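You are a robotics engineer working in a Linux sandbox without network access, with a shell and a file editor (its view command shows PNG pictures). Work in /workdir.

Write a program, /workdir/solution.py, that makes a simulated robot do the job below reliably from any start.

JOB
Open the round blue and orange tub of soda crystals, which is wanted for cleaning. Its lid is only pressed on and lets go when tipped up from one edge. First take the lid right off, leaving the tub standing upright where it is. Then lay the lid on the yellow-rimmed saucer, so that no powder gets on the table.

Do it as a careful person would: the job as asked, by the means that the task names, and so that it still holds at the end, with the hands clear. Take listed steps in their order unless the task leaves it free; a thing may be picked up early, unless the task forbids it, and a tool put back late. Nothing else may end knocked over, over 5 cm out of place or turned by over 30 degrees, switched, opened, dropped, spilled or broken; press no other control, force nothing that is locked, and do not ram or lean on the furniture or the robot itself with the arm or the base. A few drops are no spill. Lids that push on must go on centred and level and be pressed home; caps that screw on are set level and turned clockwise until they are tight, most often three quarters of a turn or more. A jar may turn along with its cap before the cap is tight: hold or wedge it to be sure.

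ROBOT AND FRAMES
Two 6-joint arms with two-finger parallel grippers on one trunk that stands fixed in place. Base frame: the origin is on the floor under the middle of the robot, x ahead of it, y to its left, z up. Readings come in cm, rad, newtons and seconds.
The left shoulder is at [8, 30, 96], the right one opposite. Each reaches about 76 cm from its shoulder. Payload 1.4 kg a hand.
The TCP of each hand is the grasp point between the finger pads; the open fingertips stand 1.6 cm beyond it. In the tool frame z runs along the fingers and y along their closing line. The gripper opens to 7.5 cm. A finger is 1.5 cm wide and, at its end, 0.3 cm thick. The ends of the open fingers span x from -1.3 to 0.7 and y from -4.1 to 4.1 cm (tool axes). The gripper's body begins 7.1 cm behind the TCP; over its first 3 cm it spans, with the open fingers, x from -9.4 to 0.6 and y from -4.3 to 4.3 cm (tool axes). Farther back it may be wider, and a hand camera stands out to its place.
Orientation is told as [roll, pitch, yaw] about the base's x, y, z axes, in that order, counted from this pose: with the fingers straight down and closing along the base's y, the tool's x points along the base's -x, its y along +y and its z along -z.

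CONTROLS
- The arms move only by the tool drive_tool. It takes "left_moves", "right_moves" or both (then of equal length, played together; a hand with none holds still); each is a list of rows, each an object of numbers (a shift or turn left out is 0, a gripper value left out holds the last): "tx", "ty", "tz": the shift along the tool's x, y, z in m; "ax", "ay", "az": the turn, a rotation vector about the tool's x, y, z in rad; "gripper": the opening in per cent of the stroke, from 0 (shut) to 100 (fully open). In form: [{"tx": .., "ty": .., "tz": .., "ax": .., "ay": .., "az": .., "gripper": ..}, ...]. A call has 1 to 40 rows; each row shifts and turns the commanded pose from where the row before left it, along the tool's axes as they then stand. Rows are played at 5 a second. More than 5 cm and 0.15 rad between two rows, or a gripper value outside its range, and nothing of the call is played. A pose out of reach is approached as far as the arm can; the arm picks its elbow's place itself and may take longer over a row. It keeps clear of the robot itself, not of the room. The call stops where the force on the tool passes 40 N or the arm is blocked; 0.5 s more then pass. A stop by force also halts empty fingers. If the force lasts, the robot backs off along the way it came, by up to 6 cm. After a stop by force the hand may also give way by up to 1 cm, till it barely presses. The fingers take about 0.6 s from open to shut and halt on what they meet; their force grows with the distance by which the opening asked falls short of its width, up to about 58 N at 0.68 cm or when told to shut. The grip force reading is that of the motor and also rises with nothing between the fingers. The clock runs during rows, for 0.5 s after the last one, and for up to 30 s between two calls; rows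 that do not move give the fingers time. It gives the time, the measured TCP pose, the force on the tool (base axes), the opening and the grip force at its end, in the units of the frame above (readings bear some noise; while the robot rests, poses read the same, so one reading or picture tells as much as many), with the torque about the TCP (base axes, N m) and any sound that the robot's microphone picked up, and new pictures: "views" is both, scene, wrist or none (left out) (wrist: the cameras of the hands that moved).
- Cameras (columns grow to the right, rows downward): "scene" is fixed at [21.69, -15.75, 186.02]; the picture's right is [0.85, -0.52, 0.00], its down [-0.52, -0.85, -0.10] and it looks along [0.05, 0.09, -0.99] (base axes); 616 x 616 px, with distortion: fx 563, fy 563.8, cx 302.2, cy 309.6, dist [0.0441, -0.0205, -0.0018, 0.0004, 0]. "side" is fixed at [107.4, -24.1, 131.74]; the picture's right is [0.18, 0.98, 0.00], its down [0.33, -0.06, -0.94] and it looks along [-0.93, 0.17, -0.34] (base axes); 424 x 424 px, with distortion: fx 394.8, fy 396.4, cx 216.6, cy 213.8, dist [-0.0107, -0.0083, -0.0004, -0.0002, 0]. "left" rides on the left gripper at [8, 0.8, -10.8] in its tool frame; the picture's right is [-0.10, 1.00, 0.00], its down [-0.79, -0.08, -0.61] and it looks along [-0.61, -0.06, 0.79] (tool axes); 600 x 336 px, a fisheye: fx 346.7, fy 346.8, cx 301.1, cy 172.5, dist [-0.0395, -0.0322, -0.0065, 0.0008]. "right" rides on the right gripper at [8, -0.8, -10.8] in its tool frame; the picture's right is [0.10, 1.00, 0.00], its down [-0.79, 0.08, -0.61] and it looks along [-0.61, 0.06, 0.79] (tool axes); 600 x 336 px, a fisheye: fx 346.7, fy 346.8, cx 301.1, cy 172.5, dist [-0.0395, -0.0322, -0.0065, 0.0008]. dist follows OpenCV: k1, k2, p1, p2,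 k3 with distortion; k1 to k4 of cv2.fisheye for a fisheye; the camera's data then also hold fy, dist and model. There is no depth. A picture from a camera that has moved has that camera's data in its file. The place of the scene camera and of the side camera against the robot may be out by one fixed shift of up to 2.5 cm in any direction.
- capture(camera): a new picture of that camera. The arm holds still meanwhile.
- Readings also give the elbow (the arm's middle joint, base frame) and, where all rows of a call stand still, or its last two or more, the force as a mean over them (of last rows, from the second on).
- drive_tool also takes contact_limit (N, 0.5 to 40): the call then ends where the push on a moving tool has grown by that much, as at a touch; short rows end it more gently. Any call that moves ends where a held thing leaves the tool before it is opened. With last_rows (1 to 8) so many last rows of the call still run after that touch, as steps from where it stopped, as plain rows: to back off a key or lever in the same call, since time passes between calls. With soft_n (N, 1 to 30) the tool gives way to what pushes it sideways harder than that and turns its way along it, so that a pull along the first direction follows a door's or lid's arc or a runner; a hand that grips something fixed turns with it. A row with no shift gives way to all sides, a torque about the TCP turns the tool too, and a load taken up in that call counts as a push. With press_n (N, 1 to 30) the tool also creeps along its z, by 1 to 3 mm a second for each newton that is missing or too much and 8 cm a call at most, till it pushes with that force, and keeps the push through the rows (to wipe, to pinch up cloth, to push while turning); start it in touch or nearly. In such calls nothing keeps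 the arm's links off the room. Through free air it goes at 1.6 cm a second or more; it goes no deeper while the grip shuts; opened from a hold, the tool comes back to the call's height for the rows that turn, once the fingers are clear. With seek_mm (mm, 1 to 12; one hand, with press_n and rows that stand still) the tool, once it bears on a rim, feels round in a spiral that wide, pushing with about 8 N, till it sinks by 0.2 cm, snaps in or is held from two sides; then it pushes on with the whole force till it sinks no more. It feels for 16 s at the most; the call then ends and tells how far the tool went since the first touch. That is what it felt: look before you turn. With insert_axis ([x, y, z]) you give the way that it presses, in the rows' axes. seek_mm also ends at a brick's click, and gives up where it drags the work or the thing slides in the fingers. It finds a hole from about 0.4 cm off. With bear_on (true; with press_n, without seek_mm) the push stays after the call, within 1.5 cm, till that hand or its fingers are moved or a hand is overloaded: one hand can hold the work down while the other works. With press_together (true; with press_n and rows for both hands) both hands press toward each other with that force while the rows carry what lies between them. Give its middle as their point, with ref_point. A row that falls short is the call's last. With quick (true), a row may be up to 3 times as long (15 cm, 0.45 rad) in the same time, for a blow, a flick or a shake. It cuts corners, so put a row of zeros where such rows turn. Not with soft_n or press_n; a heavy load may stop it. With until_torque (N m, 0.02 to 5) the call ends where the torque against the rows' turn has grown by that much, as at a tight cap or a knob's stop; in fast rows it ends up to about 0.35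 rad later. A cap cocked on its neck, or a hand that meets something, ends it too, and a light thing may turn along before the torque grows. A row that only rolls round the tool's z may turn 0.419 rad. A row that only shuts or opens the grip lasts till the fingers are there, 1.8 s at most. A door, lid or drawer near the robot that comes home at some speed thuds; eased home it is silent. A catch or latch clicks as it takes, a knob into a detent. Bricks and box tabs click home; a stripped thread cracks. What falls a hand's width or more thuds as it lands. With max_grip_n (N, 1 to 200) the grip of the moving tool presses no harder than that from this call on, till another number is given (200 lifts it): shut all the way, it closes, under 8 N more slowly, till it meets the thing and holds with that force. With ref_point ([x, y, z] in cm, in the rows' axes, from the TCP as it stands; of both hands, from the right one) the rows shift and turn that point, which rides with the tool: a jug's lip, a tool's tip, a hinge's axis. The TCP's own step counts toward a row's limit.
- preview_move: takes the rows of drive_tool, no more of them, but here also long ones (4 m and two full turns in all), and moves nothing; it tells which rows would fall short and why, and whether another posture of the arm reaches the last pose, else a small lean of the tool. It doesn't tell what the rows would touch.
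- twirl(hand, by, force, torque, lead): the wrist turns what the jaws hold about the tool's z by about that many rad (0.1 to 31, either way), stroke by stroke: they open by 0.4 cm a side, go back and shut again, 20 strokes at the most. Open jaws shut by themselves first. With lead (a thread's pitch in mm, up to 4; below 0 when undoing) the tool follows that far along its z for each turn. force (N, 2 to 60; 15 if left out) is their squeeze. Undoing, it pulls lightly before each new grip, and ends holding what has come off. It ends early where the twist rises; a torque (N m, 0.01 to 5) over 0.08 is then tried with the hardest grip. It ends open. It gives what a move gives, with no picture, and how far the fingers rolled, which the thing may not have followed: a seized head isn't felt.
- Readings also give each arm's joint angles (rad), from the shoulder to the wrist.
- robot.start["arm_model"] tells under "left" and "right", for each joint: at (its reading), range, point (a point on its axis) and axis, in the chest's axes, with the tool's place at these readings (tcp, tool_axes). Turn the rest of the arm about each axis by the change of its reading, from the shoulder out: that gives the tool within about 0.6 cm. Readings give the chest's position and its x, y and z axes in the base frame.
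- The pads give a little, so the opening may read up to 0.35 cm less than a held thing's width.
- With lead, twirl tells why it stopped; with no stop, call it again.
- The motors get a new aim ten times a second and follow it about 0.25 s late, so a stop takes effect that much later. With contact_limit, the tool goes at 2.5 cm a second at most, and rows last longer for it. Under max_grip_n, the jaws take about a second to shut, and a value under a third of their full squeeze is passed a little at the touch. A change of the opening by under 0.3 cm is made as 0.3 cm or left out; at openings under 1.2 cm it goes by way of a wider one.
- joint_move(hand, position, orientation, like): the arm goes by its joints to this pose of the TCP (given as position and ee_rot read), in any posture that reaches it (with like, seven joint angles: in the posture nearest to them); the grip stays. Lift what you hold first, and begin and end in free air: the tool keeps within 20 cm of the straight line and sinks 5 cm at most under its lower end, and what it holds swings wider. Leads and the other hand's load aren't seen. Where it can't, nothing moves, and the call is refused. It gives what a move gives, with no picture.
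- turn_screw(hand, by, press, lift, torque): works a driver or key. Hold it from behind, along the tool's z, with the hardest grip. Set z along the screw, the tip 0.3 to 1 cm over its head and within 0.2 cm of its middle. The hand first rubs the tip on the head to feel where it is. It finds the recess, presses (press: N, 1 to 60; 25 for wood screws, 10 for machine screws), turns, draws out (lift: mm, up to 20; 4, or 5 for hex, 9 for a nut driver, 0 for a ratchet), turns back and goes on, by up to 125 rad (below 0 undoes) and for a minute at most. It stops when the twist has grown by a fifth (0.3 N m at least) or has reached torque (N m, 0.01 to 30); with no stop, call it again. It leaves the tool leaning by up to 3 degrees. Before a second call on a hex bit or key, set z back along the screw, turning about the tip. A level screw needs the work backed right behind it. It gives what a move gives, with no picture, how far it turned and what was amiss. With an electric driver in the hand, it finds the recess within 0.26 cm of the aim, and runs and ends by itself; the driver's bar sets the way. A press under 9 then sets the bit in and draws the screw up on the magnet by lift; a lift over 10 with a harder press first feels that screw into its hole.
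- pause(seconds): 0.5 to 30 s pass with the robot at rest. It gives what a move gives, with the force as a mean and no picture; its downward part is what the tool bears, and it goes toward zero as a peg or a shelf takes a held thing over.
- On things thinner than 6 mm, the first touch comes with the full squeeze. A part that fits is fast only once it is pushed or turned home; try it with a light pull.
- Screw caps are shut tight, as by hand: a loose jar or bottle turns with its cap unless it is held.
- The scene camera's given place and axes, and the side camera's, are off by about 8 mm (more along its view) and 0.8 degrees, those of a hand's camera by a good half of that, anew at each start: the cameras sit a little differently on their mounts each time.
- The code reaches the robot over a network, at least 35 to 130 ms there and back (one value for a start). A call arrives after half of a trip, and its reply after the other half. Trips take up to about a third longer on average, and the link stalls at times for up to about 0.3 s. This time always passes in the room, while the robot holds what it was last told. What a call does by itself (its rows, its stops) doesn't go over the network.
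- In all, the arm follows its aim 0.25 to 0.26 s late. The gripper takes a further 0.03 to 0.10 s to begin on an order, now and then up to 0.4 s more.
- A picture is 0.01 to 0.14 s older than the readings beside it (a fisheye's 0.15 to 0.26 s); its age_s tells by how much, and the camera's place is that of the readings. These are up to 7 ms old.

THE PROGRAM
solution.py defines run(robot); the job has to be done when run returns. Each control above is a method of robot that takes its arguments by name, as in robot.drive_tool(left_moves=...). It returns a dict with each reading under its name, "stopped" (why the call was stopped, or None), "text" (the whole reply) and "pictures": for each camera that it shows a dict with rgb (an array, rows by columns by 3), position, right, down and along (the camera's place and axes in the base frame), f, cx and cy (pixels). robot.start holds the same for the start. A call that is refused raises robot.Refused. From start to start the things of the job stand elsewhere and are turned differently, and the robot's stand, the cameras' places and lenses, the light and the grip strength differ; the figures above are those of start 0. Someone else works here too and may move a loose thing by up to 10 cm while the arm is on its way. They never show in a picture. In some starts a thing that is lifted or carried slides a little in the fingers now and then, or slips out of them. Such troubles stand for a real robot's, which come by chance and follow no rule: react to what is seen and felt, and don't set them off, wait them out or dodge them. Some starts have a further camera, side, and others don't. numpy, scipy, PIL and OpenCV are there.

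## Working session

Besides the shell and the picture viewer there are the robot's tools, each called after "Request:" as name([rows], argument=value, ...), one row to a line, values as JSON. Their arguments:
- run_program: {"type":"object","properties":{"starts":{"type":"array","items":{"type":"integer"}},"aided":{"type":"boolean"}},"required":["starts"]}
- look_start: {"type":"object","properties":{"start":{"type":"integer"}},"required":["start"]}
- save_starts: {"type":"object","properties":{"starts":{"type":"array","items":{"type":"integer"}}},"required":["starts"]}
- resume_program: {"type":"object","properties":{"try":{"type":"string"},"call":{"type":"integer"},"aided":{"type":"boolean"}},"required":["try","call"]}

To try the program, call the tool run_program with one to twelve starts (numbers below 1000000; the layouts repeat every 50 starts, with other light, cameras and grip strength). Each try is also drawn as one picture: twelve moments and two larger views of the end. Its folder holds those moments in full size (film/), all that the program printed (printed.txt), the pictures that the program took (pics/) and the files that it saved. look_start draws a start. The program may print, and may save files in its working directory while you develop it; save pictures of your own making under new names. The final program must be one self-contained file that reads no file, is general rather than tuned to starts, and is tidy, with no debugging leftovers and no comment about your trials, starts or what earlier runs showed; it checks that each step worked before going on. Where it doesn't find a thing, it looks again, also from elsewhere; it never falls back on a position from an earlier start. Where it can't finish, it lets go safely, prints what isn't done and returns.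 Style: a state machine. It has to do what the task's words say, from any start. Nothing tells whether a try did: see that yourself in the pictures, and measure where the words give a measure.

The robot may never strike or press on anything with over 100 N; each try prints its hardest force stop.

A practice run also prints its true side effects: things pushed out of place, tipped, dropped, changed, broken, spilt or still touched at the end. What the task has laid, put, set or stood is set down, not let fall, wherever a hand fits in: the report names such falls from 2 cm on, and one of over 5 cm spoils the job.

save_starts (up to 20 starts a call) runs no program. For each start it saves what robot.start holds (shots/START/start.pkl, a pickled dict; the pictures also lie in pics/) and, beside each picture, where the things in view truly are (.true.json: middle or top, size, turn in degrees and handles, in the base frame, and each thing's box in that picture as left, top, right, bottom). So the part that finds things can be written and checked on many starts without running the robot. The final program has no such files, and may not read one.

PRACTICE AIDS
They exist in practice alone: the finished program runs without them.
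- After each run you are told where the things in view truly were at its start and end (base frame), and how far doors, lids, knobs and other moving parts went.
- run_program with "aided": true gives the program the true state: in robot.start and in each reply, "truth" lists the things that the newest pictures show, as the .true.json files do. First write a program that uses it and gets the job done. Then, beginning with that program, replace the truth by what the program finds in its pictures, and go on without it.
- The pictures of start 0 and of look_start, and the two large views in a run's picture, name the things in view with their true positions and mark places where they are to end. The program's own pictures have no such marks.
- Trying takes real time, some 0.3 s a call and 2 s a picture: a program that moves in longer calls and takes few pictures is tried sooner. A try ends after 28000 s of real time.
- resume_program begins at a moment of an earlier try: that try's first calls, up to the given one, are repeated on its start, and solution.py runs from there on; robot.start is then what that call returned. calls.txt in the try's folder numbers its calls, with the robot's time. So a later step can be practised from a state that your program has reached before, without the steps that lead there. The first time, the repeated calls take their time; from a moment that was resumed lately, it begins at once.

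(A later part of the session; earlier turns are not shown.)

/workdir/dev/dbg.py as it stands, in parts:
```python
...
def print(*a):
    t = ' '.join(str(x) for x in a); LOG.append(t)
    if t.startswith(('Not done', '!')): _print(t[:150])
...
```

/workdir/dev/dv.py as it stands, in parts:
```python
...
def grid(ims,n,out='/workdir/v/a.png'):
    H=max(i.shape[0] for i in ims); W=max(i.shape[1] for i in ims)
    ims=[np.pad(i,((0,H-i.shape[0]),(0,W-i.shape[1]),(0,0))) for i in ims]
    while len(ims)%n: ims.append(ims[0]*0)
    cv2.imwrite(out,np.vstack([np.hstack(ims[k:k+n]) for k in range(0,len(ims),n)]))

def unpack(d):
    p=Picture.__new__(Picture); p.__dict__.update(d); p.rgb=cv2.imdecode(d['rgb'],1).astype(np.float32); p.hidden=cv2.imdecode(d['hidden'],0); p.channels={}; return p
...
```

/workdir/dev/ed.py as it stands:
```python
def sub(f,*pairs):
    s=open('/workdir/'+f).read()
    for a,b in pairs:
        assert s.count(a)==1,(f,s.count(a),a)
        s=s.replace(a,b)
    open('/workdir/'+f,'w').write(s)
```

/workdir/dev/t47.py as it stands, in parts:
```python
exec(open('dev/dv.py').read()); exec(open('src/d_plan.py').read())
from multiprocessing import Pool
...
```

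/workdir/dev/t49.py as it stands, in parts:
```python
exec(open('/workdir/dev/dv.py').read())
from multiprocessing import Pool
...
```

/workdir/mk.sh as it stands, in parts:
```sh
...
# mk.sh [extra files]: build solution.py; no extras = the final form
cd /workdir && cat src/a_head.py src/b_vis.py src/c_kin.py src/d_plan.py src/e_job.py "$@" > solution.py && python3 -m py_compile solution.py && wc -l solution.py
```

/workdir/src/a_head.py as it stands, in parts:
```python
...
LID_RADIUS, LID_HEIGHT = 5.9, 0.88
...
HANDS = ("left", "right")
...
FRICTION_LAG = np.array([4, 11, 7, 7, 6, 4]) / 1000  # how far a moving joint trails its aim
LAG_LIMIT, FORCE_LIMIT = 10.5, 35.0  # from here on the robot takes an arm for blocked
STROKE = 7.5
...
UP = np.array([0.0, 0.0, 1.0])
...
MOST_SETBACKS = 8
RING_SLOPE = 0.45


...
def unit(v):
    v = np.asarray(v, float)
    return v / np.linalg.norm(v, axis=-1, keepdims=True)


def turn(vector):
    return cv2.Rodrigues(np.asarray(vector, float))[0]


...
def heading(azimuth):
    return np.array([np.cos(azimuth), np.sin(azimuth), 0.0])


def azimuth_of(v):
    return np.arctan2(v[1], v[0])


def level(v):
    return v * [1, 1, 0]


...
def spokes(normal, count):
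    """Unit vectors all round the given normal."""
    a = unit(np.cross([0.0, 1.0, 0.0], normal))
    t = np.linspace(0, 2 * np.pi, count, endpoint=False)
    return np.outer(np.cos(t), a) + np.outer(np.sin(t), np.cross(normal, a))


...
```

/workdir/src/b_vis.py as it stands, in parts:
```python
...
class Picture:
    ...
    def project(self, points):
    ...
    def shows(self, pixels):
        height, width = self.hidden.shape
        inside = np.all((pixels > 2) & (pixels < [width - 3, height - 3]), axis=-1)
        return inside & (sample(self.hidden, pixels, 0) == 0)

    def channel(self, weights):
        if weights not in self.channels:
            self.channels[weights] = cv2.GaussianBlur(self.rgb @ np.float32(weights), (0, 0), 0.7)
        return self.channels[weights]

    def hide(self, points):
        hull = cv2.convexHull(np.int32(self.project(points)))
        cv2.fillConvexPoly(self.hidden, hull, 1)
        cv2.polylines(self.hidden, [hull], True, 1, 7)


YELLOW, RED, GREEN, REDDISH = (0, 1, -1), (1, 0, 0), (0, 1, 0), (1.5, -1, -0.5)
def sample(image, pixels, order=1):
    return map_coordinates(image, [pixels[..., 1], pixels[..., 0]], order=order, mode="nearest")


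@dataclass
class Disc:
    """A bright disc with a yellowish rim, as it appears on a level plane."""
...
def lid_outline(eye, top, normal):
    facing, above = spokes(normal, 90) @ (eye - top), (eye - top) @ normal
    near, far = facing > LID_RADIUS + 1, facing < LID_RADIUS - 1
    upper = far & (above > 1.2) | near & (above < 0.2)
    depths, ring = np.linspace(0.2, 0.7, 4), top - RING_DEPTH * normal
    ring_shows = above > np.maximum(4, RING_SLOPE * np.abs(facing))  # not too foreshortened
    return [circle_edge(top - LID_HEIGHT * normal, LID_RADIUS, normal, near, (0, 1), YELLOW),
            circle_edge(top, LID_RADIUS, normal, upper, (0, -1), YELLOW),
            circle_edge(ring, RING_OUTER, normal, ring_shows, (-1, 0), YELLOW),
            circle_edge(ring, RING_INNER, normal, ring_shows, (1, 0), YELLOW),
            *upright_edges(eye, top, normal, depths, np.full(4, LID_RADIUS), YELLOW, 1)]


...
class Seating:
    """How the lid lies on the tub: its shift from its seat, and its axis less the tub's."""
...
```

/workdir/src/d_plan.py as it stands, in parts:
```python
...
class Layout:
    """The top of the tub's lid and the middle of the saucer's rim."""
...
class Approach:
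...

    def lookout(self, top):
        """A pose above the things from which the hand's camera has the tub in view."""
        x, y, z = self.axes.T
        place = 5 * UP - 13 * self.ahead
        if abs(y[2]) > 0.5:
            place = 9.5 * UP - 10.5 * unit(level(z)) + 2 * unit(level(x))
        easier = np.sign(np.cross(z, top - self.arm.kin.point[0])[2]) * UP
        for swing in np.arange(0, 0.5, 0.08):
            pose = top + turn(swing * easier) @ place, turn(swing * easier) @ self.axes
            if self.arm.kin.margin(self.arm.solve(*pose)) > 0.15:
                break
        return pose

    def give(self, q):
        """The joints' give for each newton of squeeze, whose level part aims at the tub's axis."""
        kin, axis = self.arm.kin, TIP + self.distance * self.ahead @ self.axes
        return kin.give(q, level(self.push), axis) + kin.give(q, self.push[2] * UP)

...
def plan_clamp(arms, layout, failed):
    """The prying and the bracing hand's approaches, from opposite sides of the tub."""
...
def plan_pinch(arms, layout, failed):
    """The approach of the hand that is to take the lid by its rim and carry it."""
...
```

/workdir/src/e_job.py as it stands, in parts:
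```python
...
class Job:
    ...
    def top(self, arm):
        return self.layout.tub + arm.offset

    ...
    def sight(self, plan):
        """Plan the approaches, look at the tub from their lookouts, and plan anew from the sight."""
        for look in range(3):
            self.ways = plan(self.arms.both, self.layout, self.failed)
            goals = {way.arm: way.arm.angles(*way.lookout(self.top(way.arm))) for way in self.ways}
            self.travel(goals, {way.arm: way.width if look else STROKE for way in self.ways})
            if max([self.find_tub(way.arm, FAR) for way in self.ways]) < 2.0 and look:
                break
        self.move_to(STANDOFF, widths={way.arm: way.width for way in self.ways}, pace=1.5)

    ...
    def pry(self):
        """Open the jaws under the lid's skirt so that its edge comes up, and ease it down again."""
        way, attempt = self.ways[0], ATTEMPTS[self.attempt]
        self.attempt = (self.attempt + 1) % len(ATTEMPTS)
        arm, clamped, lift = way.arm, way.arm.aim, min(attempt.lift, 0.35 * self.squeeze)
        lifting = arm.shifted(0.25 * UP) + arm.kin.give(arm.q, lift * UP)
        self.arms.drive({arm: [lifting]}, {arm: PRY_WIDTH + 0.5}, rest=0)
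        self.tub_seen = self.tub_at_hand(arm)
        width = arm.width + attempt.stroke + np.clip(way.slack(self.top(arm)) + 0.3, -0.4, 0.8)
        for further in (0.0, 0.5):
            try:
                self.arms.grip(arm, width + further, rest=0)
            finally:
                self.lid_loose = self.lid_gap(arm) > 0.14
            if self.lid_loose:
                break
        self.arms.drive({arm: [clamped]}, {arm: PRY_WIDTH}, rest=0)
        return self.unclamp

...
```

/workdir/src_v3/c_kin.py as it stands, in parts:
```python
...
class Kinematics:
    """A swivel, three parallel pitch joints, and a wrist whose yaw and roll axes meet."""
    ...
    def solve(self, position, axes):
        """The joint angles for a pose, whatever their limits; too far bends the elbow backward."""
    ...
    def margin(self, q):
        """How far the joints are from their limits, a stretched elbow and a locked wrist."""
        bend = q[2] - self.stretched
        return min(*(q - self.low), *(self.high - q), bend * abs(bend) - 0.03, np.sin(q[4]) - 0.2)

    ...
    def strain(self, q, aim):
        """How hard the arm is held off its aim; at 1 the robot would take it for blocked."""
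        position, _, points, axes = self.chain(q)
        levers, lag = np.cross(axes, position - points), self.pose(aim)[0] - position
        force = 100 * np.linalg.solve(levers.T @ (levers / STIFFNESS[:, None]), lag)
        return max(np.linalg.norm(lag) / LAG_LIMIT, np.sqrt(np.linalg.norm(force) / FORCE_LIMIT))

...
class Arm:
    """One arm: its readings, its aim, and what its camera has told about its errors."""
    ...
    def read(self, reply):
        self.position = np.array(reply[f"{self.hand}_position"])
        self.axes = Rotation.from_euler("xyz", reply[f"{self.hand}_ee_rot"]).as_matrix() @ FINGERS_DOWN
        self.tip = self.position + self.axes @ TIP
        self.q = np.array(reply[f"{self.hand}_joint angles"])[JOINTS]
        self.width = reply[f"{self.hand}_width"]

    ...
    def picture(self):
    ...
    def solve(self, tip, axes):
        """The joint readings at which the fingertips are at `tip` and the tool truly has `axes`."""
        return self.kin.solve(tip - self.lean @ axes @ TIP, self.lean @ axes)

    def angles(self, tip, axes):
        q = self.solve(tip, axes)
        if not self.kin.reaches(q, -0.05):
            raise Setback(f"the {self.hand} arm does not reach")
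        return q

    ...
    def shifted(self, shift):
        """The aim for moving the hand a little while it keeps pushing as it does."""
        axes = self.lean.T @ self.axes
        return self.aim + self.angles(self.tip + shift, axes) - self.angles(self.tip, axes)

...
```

```bash
cd /workdir && python3 - <<'E'
exec(open('/workdir/dev/ed.py').read())
sub('src/b_vis.py',("""    ring_shows = above > np.maximum(4, RING_SLOPE * np.abs(facing))  # not too foreshortened
""","""    ring_shows = np.full(90, above > max(4, 0.27 * facing.max()))
"""))
sub('src/a_head.py',("\nRING_SLOPE = 0.45",""),("LAG_LIMIT, FORCE_LIMIT = 10.5, 35.0","LAG_LIMIT, FORCE_LIMIT = 10.5, 27.0"))
sub('src/d_plan.py',
('''    def lookout(self, top):
        """A pose above the things from which the hand's camera has the tub in view."""
        x, y, z = self.axes.T
        place = 5 * UP - 13 * self.ahead
        if abs(y[2]) > 0.5:
            place = 9.5 * UP - 10.5 * unit(level(z)) + 2 * unit(level(x))
        easier = np.sign(np.cross(z, top - self.arm.kin.point[0])[2]) * UP
        for swing in np.arange(0, 0.5, 0.08):
            pose = top + turn(swing * easier) @ place, turn(swing * easier) @ self.axes
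''','''    def lookout(self, top, scale):
        """A pose above the things from which the hand's camera has the tub in view."""
        x, y, z = self.axes.T
        if abs(y[2]) > 0.5:
            place, axes = 9.5 * UP - 10.5 * unit(level(z)) + 2 * unit(level(x)), self.axes
        else:
            place, axes = 7.5 * UP - 11.7 * self.ahead, turn(0.2 * y) @ self.axes
        easier = np.sign(np.cross(z, top - self.arm.kin.point[0])[2]) * UP
        for swing in np.arange(0, 0.5, 0.08):
            pose = top + scale * turn(swing * easier) @ place, turn(swing * easier) @ axes
'''))
sub('src/e_job.py',
("""        for look in range(3):
            self.ways = plan(self.arms.both, self.layout, self.failed)
            goals = {way.arm: way.arm.angles(*way.lookout(self.top(way.arm))) for way in self.ways}
""","""        scale = 1 + 0.2 * (len(self.setbacks) % 3)
        for look in range(3):
            self.ways = plan(self.arms.both, self.layout, self.failed)
            goals = {way.arm: way.arm.angles(*way.lookout(self.top(way.arm), scale))
                     for way in self.ways}
"""),
("""        arm, clamped, lift = way.arm, way.arm.aim, min(attempt.lift, 0.35 * self.squeeze)
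        lifting = arm.shifted(0.25 * UP) + arm.kin.give(arm.q, lift * UP)
""","""        arm, clamped = way.arm, way.arm.aim
        for lift in np.linspace(min(attempt.lift, 0.35 * self.squeeze), 0, 8):
            lifting = arm.shifted(0.25 * UP) + arm.kin.give(arm.q, lift * UP)
            if arm.kin.strain(arm.q, lifting) < attempt.strain + 0.12:
                break
"""))
E
cat > dev/t50.py <<'E'
exec(open('dev/dv.py').read()); exec(open('src/d_plan.py').read())
from multiprocessing import Pool
class A: solve=Arm.solve
def one(i):
    s=pickle.load(open(f'shots/{i}/start.pkl','rb')); t={}
    for f in glob.glob(f'shots/{i}/pics/*.true.json'): t.update({x['name']:np.array(x['centre']) for x in json.load(open(f))['things']})
    arms=[]
    for h in HANDS:
        a=A(); a.hand=h; a.kin=Kinematics(s,h); a.offset=np.zeros(3); a.lean=turn([0,-float(os.environ.get('LEAN',0.03)),0]); arms.append(a)
    tub,sau=t['lid']+.5*UP,t['saucer']+UP; lay=Layout(tub,sau,Seating()); o=f'{i:2d} {tub[:2].round()}'
    for w in (*plan_clamp(arms,lay,[]),*plan_pinch(arms,lay,[])):
        o+=f" | {w.arm.hand[0]}{np.degrees(azimuth_of(w.ahead)):4.0f} h{np.degrees(azimuth_of(w.axes[:,2])):4.0f} m"+' '.join(f'{w.arm.kin.margin(w.arm.solve(*w.lookout(tub,k))):5.2f}' for k in (1,1.2,1.4))
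    return o
if __name__=='__main__': print('\n'.join(Pool(2).map(one,range(36))))
E
OMP_NUM_THREADS=1 python3 dev/t50.py
```

```text
 0 [43. -1.] | l-102 h -72 m 0.24  0.17  0.21 | r  78 h  78 m 0.32  0.20  0.18 | r  60 h  60 m 0.41  0.36  0.31
 1 [ 48. -18.] | l -95 h -65 m 0.66  0.66  0.66 | r  75 h  75 m 0.16  0.23  0.18 | r  45 h  45 m 0.17  0.20  0.24
 2 [ 68. -23.] | l -88 h -68 m 0.55  0.57  0.55 | r  54 h  54 m 0.30  0.33  0.33 | l -68 h -68 m 0.44  0.44  0.44
 3 [ 69. -21.] | l -88 h -68 m 0.54  0.54  0.52 | r  54 h  54 m 0.17  0.22  0.25 | l -68 h -68 m 0.44  0.43  0.43
 4 [ 36. -20.] | l-110 h -80 m 0.61  0.58  0.54 | r  70 h  70 m 0.18  0.07 -0.13 | l -90 h -90 m 0.35  0.32  0.28
 5 [ 46. -22.] | l-102 h -92 m 0.27  0.23  0.19 | r  68 h  68 m 0.21  0.16  0.18 | l -82 h -82 m 0.42  0.40  0.37
 6 [68. 13.] | r  92 h  63 m 0.56  0.54  0.51 | l -58 h -58 m 0.26  0.18  0.21 | r   7 h   7 m 0.49  0.50  0.49
 7 [ 51. -11.] | l -95 h -65 m 0.59  0.56  0.53 | r  85 h  85 m 0.21  0.21  0.19 | r  53 h  52 m 0.33  0.26  0.19
 8 [ 52. -18.] | l -88 h -68 m 0.55  0.59  0.58 | r  72 h  72 m 0.21  0.20  0.18 | r  38 h  38 m 0.40  0.35  0.29
 9 [ 53. -12.] | l-102 h -82 m 0.24  0.20  0.15 | r  78 h  78 m 0.22  0.23  0.23 | l -75 h -75 m 0.35  0.32  0.28
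10 [ 61. -14.] | l -88 h -78 m 0.33  0.30  0.26 | r  72 h  72 m 0.23  0.29  0.20 | l -75 h -75 m 0.34  0.32  0.29
11 [65. -3.] | l -95 h -65 m 0.27  0.27  0.26 | r  65 h  65 m 0.22  0.15  0.19 | l -68 h -68 m 0.29  0.26  0.23
12 [ 50. -17.] | l -95 h -65 m 0.66  0.66  0.64 | r  75 h  75 m 0.19  0.17  0.23 | r  45 h  45 m 0.23  0.17  0.20
13 [ 52. -13.] | l -80 h -50 m 0.65  0.65  0.65 | r  80 h  80 m 0.16  0.16  0.16 | r  -7 h  -7 m 0.30  0.25  0.20
14 [60. -5.] | l -88 h -68 m 0.38  0.34  0.30 | r  72 h  72 m 0.23  0.21  0.28 | r  -7 h  -7 m 0.38  0.34  0.29
15 [ 52. -14.] | l -95 h -75 m 0.45  0.41  0.37 | r  75 h  75 m 0.25  0.24  0.22 | r  53 h  52 m 0.23  0.16  0.19
16 [ 51. -14.] | l-102 h -82 m 0.29  0.24  0.20 | r  78 h  78 m 0.21  0.21  0.19 | l -75 h -75 m 0.39  0.36  0.33
17 [61. -7.] | l -95 h -65 m 0.32  0.31  0.29 | r  75 h  75 m 0.35  0.34  0.26 | r -15 h -15 m 0.28  0.23  0.18
18 [54. -5.] | l -88 h -58 m 0.60  0.57  0.53 | r  82 h  82 m 0.21  0.25  0.27 | l -68 h -68 m 0.34  0.31  0.27
19 [60. -8.] | l -88 h -68 m 0.44  0.41  0.37 | r  72 h  72 m 0.20  0.15  0.22 | l -68 h -68 m 0.39  0.37  0.34
20 [ 55. -17.] | l -95 h -85 m 0.27  0.23  0.19 | r  75 h  75 m 0.26  0.15  0.15 | l -75 h -75 m 0.42  0.39  0.37
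21 [ 72. -11.] | l -95 h -65 m 0.47  0.44  0.41 | r  55 h  55 m 0.16  0.25  0.31 | r -23 h -23 m 0.32  0.29  0.25
22 [ 46. -11.] | l-110 h -80 m 0.33  0.28  0.22 | r  70 h  70 m 0.19  0.16  0.21 | l -75 h -75 m 0.38  0.34  0.30
23 [56. -9.] | l -88 h -68 m 0.48  0.45  0.41 | r  82 h  82 m 0.22  0.25  0.26 | r  38 h  38 m 0.52  0.52  0.52
24 [ 38. -17.] | l-118 h -88 m 0.38  0.33  0.28 | r  63 h  63 m 0.17  0.15  0.18 | l -82 h -82 m 0.42  0.39  0.35
25 [60. -7.] | l -80 h -50 m 0.54  0.58  0.58 | r  70 h  70 m 0.33  0.27  0.18 | l -68 h -68 m 0.37  0.34  0.31
26 [ 63. -20.] | l -88 h -78 m 0.41  0.38  0.35 | r  63 h  63 m 0.17  0.26  0.17 | r -23 h -23 m 0.32  0.28  0.24
27 [ 54. -11.] | l -88 h -58 m 0.66  0.67  0.65 | r  82 h  82 m 0.22  0.23  0.23 | l -75 h -75 m 0.33  0.30  0.26
28 [ 44. -16.] | l-118 h -88 m 0.28  0.23  0.18 | r  63 h  63 m 0.21  0.16  0.18 | l -82 h -82 m 0.34  0.30  0.26
29 [ 58. -20.] | l -88 h -78 m 0.45  0.42  0.39 | r  72 h  72 m 0.18  0.20  0.21 | l -82 h -82 m 0.35  0.32  0.29
30 [ 38. -20.] | l-110 h -80 m 0.58  0.54  0.51 | r  70 h  70 m 0.17  0.15 -0.03 | l -90 h -90 m 0.32  0.29  0.25
31 [ 66. -12.] | l -88 h -78 m 0.28  0.24  0.21 | r  63 h  63 m 0.26  0.31  0.34 | r -15 h -15 m 0.38  0.35  0.32
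32 [ 54. -13.] | l -88 h -58 m 0.39  0.39  0.38 | r  82 h  82 m 0.18  0.19  0.19 | l -75 h -75 m 0.36  0.33  0.30
33 [ 40. -12.] | l-110 h -80 m 0.40  0.35  0.29 | r  70 h  70 m 0.17  0.19  0.19 | l -82 h -82 m 0.29  0.25  0.20
34 [50.  5.] | l -88 h -58 m 0.39  0.32  0.26 | r  92 h  92 m 0.20  0.25  0.15 | l -53 h -52 m 0.42  0.38  0.33
35 [ 39. -16.] | l-118 h -88 m 0.35  0.30  0.25 | r  63 h  63 m 0.21  0.20  0.18 | l -82 h -82 m 0.40  0.36  0.33
```

```bash
cd /workdir && cat > dev/t51.py <<'E'
exec(open('/workdir/dev/dv.py').read())
ims=[]
for d in sorted(glob.glob('runs/040*/caps.pkl')):
    if d.split('/')[1][9:] not in sys.argv[1:]: continue
    for c in pickle.load(open(d,'rb')):
        if c['cam']=='side' and c['tag']=='low': continue
        p=unpack(c['pic']); u=p.project(c['layout'][1]+2*UP); n=150 if c['cam']=='scene' else 110
        x=cv2.resize(cv2.getRectSubPix(p.rgb[:,:,::-1].astype(np.uint8),(n,n),tuple(map(float,u))),(300,300),interpolation=cv2.INTER_CUBIC)
        cv2.putText(x,f"{d.split('/')[1][9:]} {c['tag']} {c['cam']}",(5,15),0,0.5,(0,0,255),1); ims.append(x)
grid(ims,6)
E
python3 dev/t51.py 66 8 9 69 85 11 21 6
```

```text
(no output)
```

View /workdir/v/a.png

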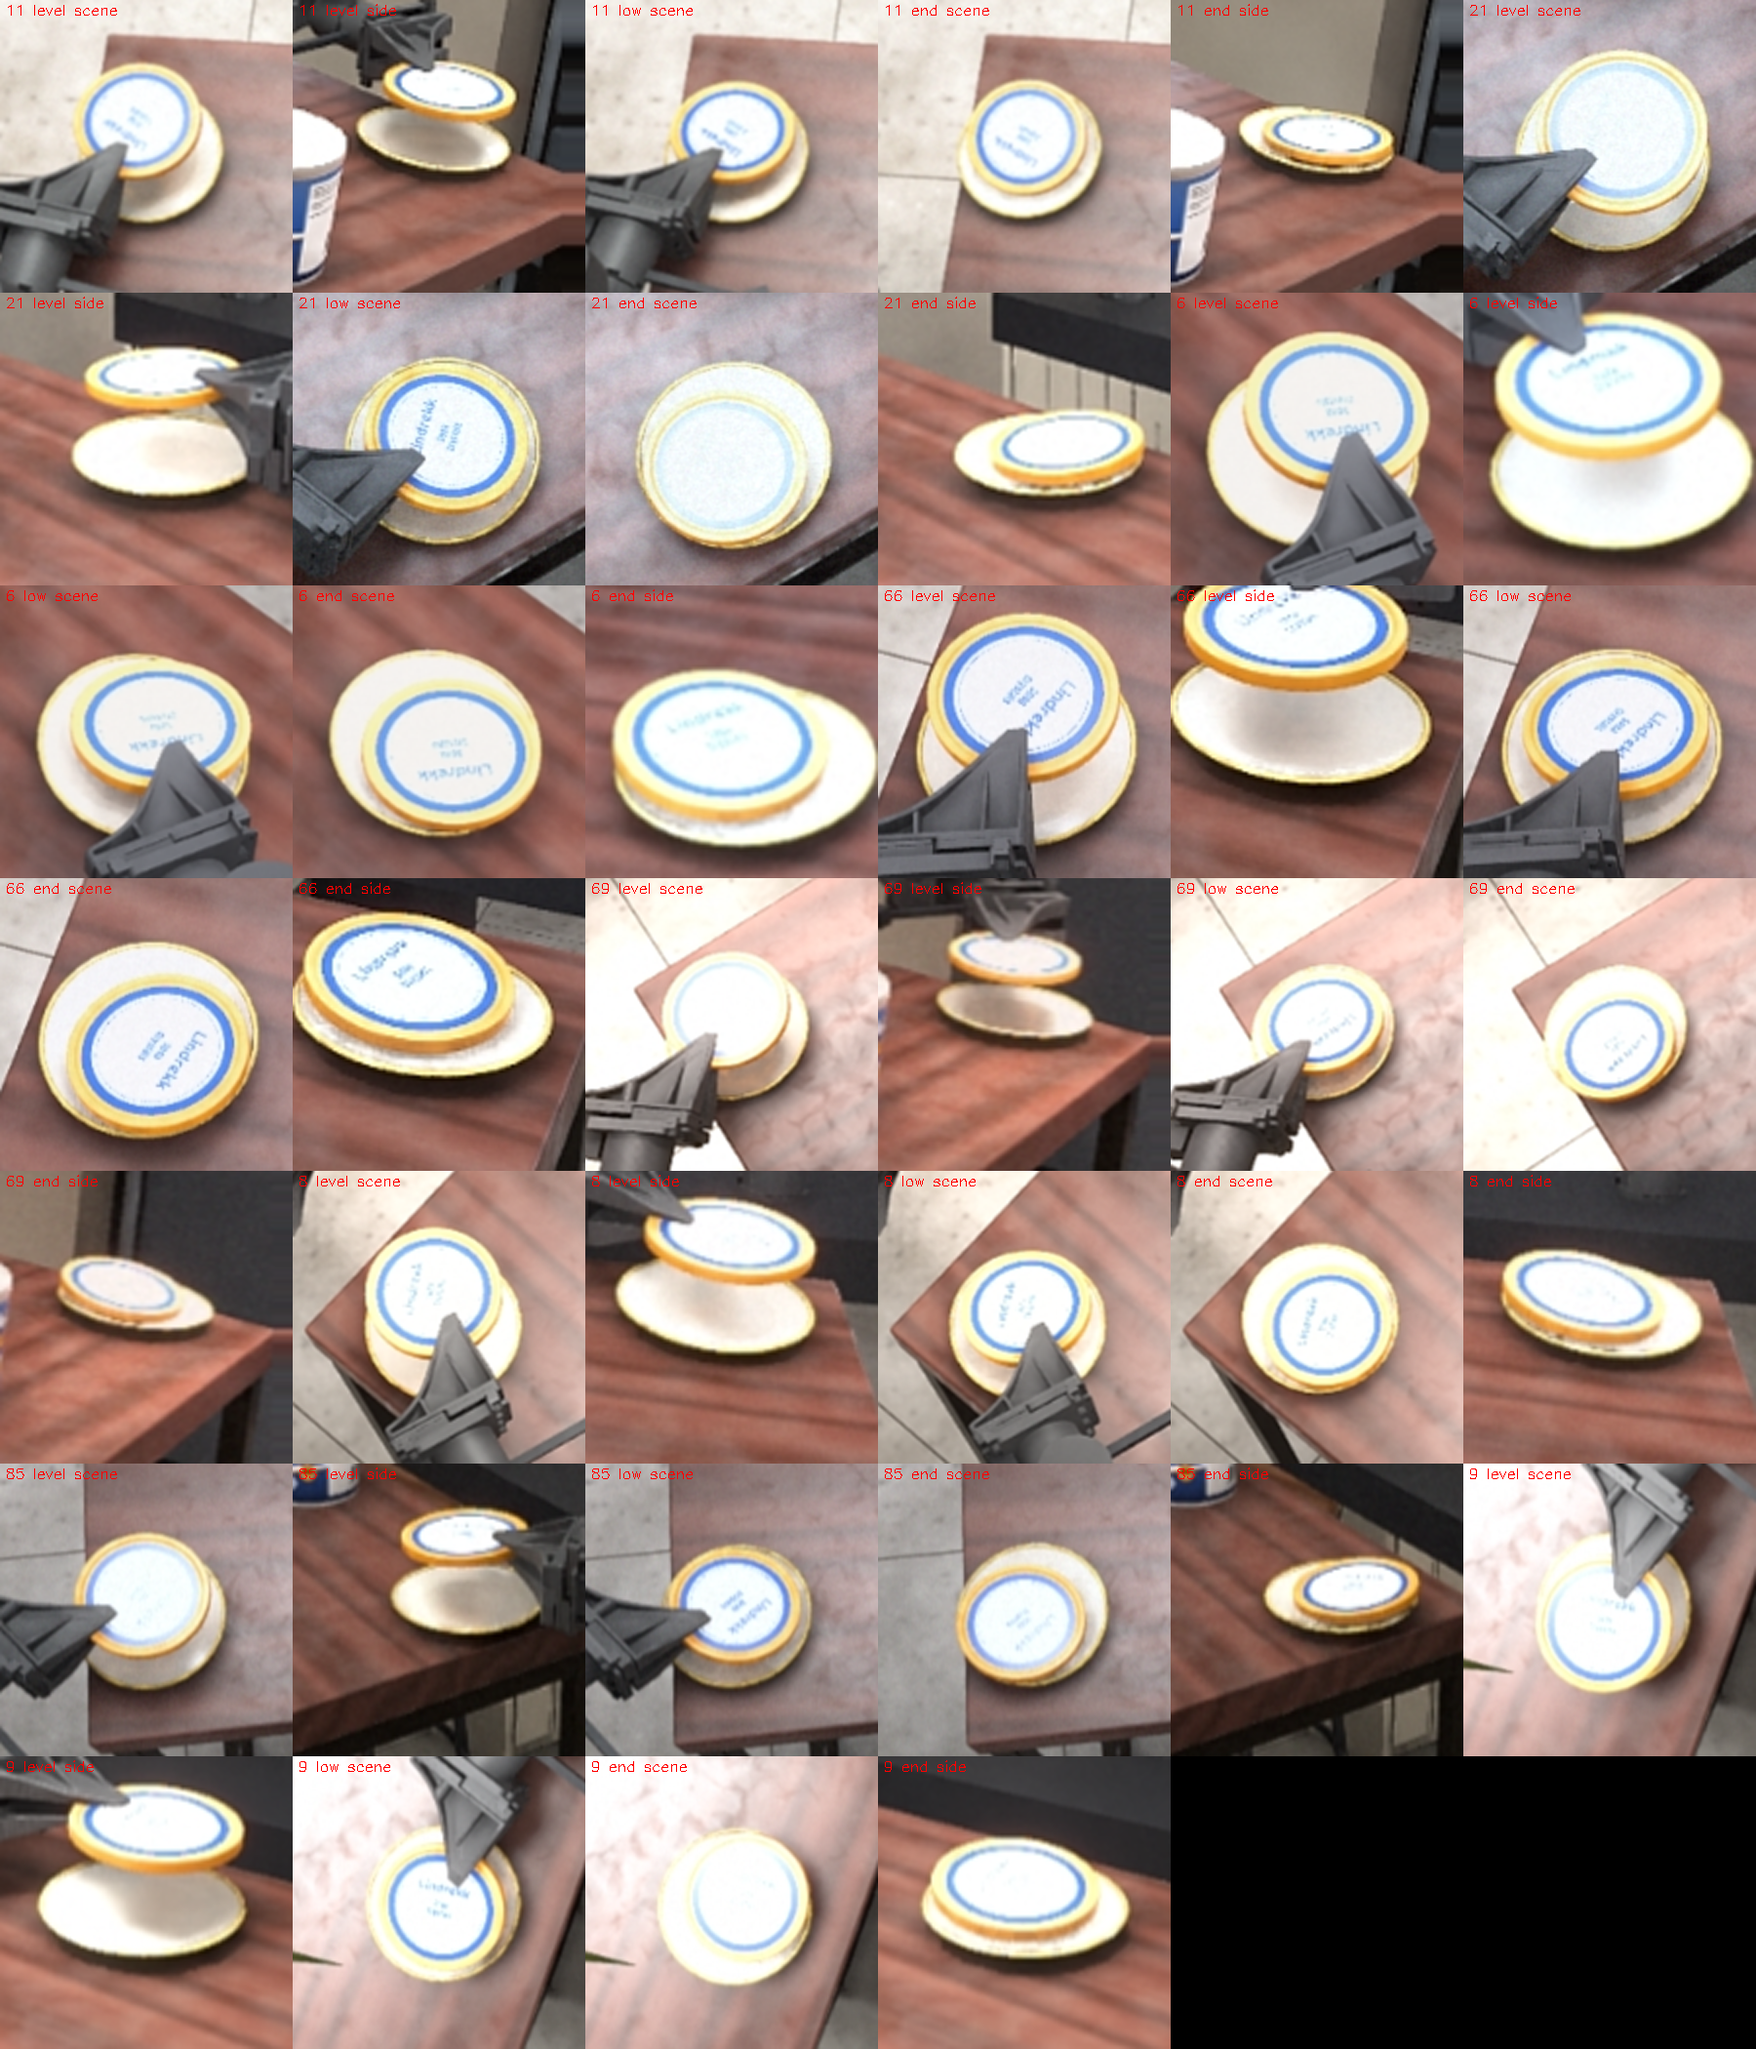

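```bash
cd /workdir && python3 - <<'E'
exec(open('/workdir/dev/ed.py').read())
sub('src/b_vis.py',('''@dataclass
class Fit:''','''# Steps of colour round a centre: the colour, a radius with more of it and one with less.
LID_MARKS = ((YELLOW, 5.35, 4.62), (YELLOW, 3.9, 4.62))
SAUCER_MARKS = ((YELLOW, 6.85, 7.5), (YELLOW, 6.85, 6.3), (GREEN, 6.7, 7.5))


def find_marks(picture, marks, guess, normal, span):
    """The place level with a guess where such marks show best, and how well, from 0 to 1."""
    line = np.arange(-span, span + 0.01, 0.2)
    places = guess + np.stack(np.meshgrid(line, line, [0]), -1).reshape(-1, 3)
    steps = []
    for colour, *radii in marks:
        more, less = (picture.project(places[:, None] + r * spokes(normal, 36)) for r in radii)
        step = sample(picture.channel(colour), more) - sample(picture.channel(colour), less)
        steps.append(step / (np.abs(step) + 10) * picture.shows(more) * picture.shows(less))
    scores = np.mean(steps, axis=(0, 2))
    return places[scores.argmax()], scores.max()


@dataclass
class Fit:'''))
E
cat > dev/t52.py <<'E'
exec(open('/workdir/dev/dv.py').read())
for tag in ('low','end'):
  for cam in ('scene','side'):
    for d in sorted(glob.glob(f'runs/{sys.argv[1]}/caps.pkl')):
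      for c in pickle.load(open(d,'rb')):
        if (c['tag'],c['cam'])!=(tag,cam): continue
        p=unpack(c['pic']); S=c['layout'][1]; T=c['truth']; true=np.array(T['lid']['centre'])-T['saucer']['centre']
        h,n=(0.6,UP) if tag=='end' else (2.2,unit(UP+0.27*heading(c['az'])))
        lid,a=find_marks(p,LID_MARKS,S+h*UP,n,10)
        p.hide(lid+(LID_RADIUS-0.3)*spokes(n,24)-0.3*UP)
        sau,b=find_marks(p,SAUCER_MARKS,lid-h*UP,UP,6)
        p=unpack(c['pic']); _,neg=find_marks(p,LID_MARKS,c['layout'][0],UP,6)
        print(d.split('/')[1][9:].rjust(3),tag,cam,f'{a:.2f} {b:.2f} neg{neg:.2f} err',(lid-sau-true)[:2].round(1),'moved',(sau-S)[:2].round(1),f'h{true[2]+0.35-1:.1f}')
E
python3 dev/t52.py '040*'
```

```text
 11 low scene 0.80 0.33 neg0.11 err [0.3 0.2] moved [-0. -0.] h2.1
  2 low scene 0.73 0.65 neg0.14 err [-0.  -0.1] moved [ 0.2 -0. ] h2.1
 21 low scene 0.82 0.47 neg0.20 err [ 0.1 -0.1] moved [-0.  -0.2] h2.3
 27 low scene 0.81 0.42 neg0.20 err [0.3 0.2] moved [-0.  -0.2] h2.1
  6 low scene 0.73 0.42 neg0.23 err [-0. -0.] moved [ 0.2 -0.2] h2.1
 66 low scene 0.82 0.46 neg0.17 err [-0. -0.] moved [0.2 0.2] h2.1
 69 low scene 0.76 0.28 neg0.09 err [0.6 0.1] moved [-0.2 -0. ] h2.1
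 75 low scene 0.81 0.44 neg0.20 err [0.1 0.3] moved [-0.  -0.2] h2.1
  8 low scene 0.79 0.37 neg0.17 err [0.2 0.4] moved [-0.  -0.2] h2.1
 85 low scene 0.81 0.37 neg0.17 err [0.4 0.3] moved [ 0.2 -0.2] h2.0
  9 low scene 0.82 0.50 neg0.08 err [0.1 0.1] moved [-0.2  0.2] h2.1
 11 low side 0.61 0.24 neg0.20 err [0.1 0.8] moved [-4.4  4.8] h2.1
  2 low side 0.77 0.40 neg0.27 err [-0.4 -0.3] moved [-2.  -1.2] h2.1
 21 low side 0.12 0.18 neg0.28 err [3.3 1.3] moved [-2.2 -0.4] h2.3
 27 low side 0.16 0.19 neg0.23 err [1.7 5.4] moved [-2.   0.8] h2.1
  6 low side 0.79 0.51 neg0.37 err [-0. -0.] moved [-0.4  1. ] h2.1
 66 low side 0.64 0.36 neg0.30 err [-1.  -0.4] moved [-4.6 -2.2] h2.1
 69 low side 0.32 0.18 neg0.19 err [-1.8  1.7] moved [-3.8  7.6] h2.1
 75 low side 0.71 0.28 neg0.19 err [-0.9  0.5] moved [-2.8  6.2] h2.1
  8 low side 0.69 0.40 neg0.25 err [-0.8  0.2] moved [-5.6 -0.6] h2.1
 85 low side 0.14 0.27 neg0.17 err [-0.2 -0.5] moved [-5.8 -4. ] h2.0
  9 low side 0.77 0.41 neg0.24 err [-0.7 -0.1] moved [-2.8 -2. ] h2.1
 11 end scene 0.85 0.44 neg0.12 err [ 0.2 -0. ] moved [0.4 0.2] h0.6
  2 end scene 0.86 0.54 neg0.15 err [-0.2 -0. ] moved [0.6 0.2] h0.6
 21 end scene 0.58 0.51 neg0.19 err [ 0.1 -0.1] moved [-0.4  0.2] h0.6
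 27 end scene 0.84 0.43 neg0.19 err [-0.1  0.1] moved [ 0.2 -0. ] h0.6
  6 end scene 0.64 0.52 neg0.23 err [ 0.1 -0.1] moved [ 0.4 -0. ] h0.6
 66 end scene 0.68 0.54 neg0.19 err [-0.1  0.1] moved [0.2 0.2] h0.6
 69 end scene 0.66 0.38 neg0.09 err [ 0.1 -0. ] moved [-0.   0.2] h0.6
 75 end scene 0.69 0.45 neg0.20 err [0.2 0.1] moved [-0.2  0.2] h0.6
  8 end scene 0.86 0.44 neg0.18 err [ 0.1 -0.1] moved [0.6 0.8] h0.6
 85 end scene 0.81 0.45 neg0.15 err [-0.1  0.2] moved [ 0.6 -0.4] h0.6
  9 end scene 0.61 0.42 neg0.10 err [ 0.1 -0. ] moved [-0.2  0.6] h0.6
 11 end side 0.24 0.22 neg0.21 err [-0.4  1.2] moved [-3.6  4.6] h0.6
  2 end side 0.46 0.38 neg0.27 err [-0.2 -0. ] moved [-1.8 -1.2] h0.6
 21 end side 0.29 0.31 neg0.28 err [-1.1 -0.3] moved [-2.4 -0.2] h0.6
 27 end side 0.33 0.43 neg0.22 err [-0.3 -0.3] moved [-2.2  0.4] h0.6
  6 end side 0.60 0.46 neg0.36 err [-0.3  0.3] moved [-0.   0.8] h0.6
 66 end side 0.47 0.38 neg0.31 err [-0.3  0.1] moved [-4.6 -2.2] h0.6
 69 end side 0.25 0.20 neg0.18 err [-1.1  0.4] moved [-3.8  8.4] h0.6
 75 end side 0.39 0.31 neg0.19 err [-0.4  0.1] moved [-3.   6.4] h0.6
  8 end side 0.45 0.35 neg0.25 err [-1.1 -0.3] moved [-5.2  0.2] h0.6
 85 end side 0.35 0.26 neg0.17 err [-0.5 -0.8] moved [-5.6 -4.4] h0.6
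  9 end side 0.45 0.39 neg0.26 err [-0.3 -0. ] moved [-3.  -1.6] h0.6
```

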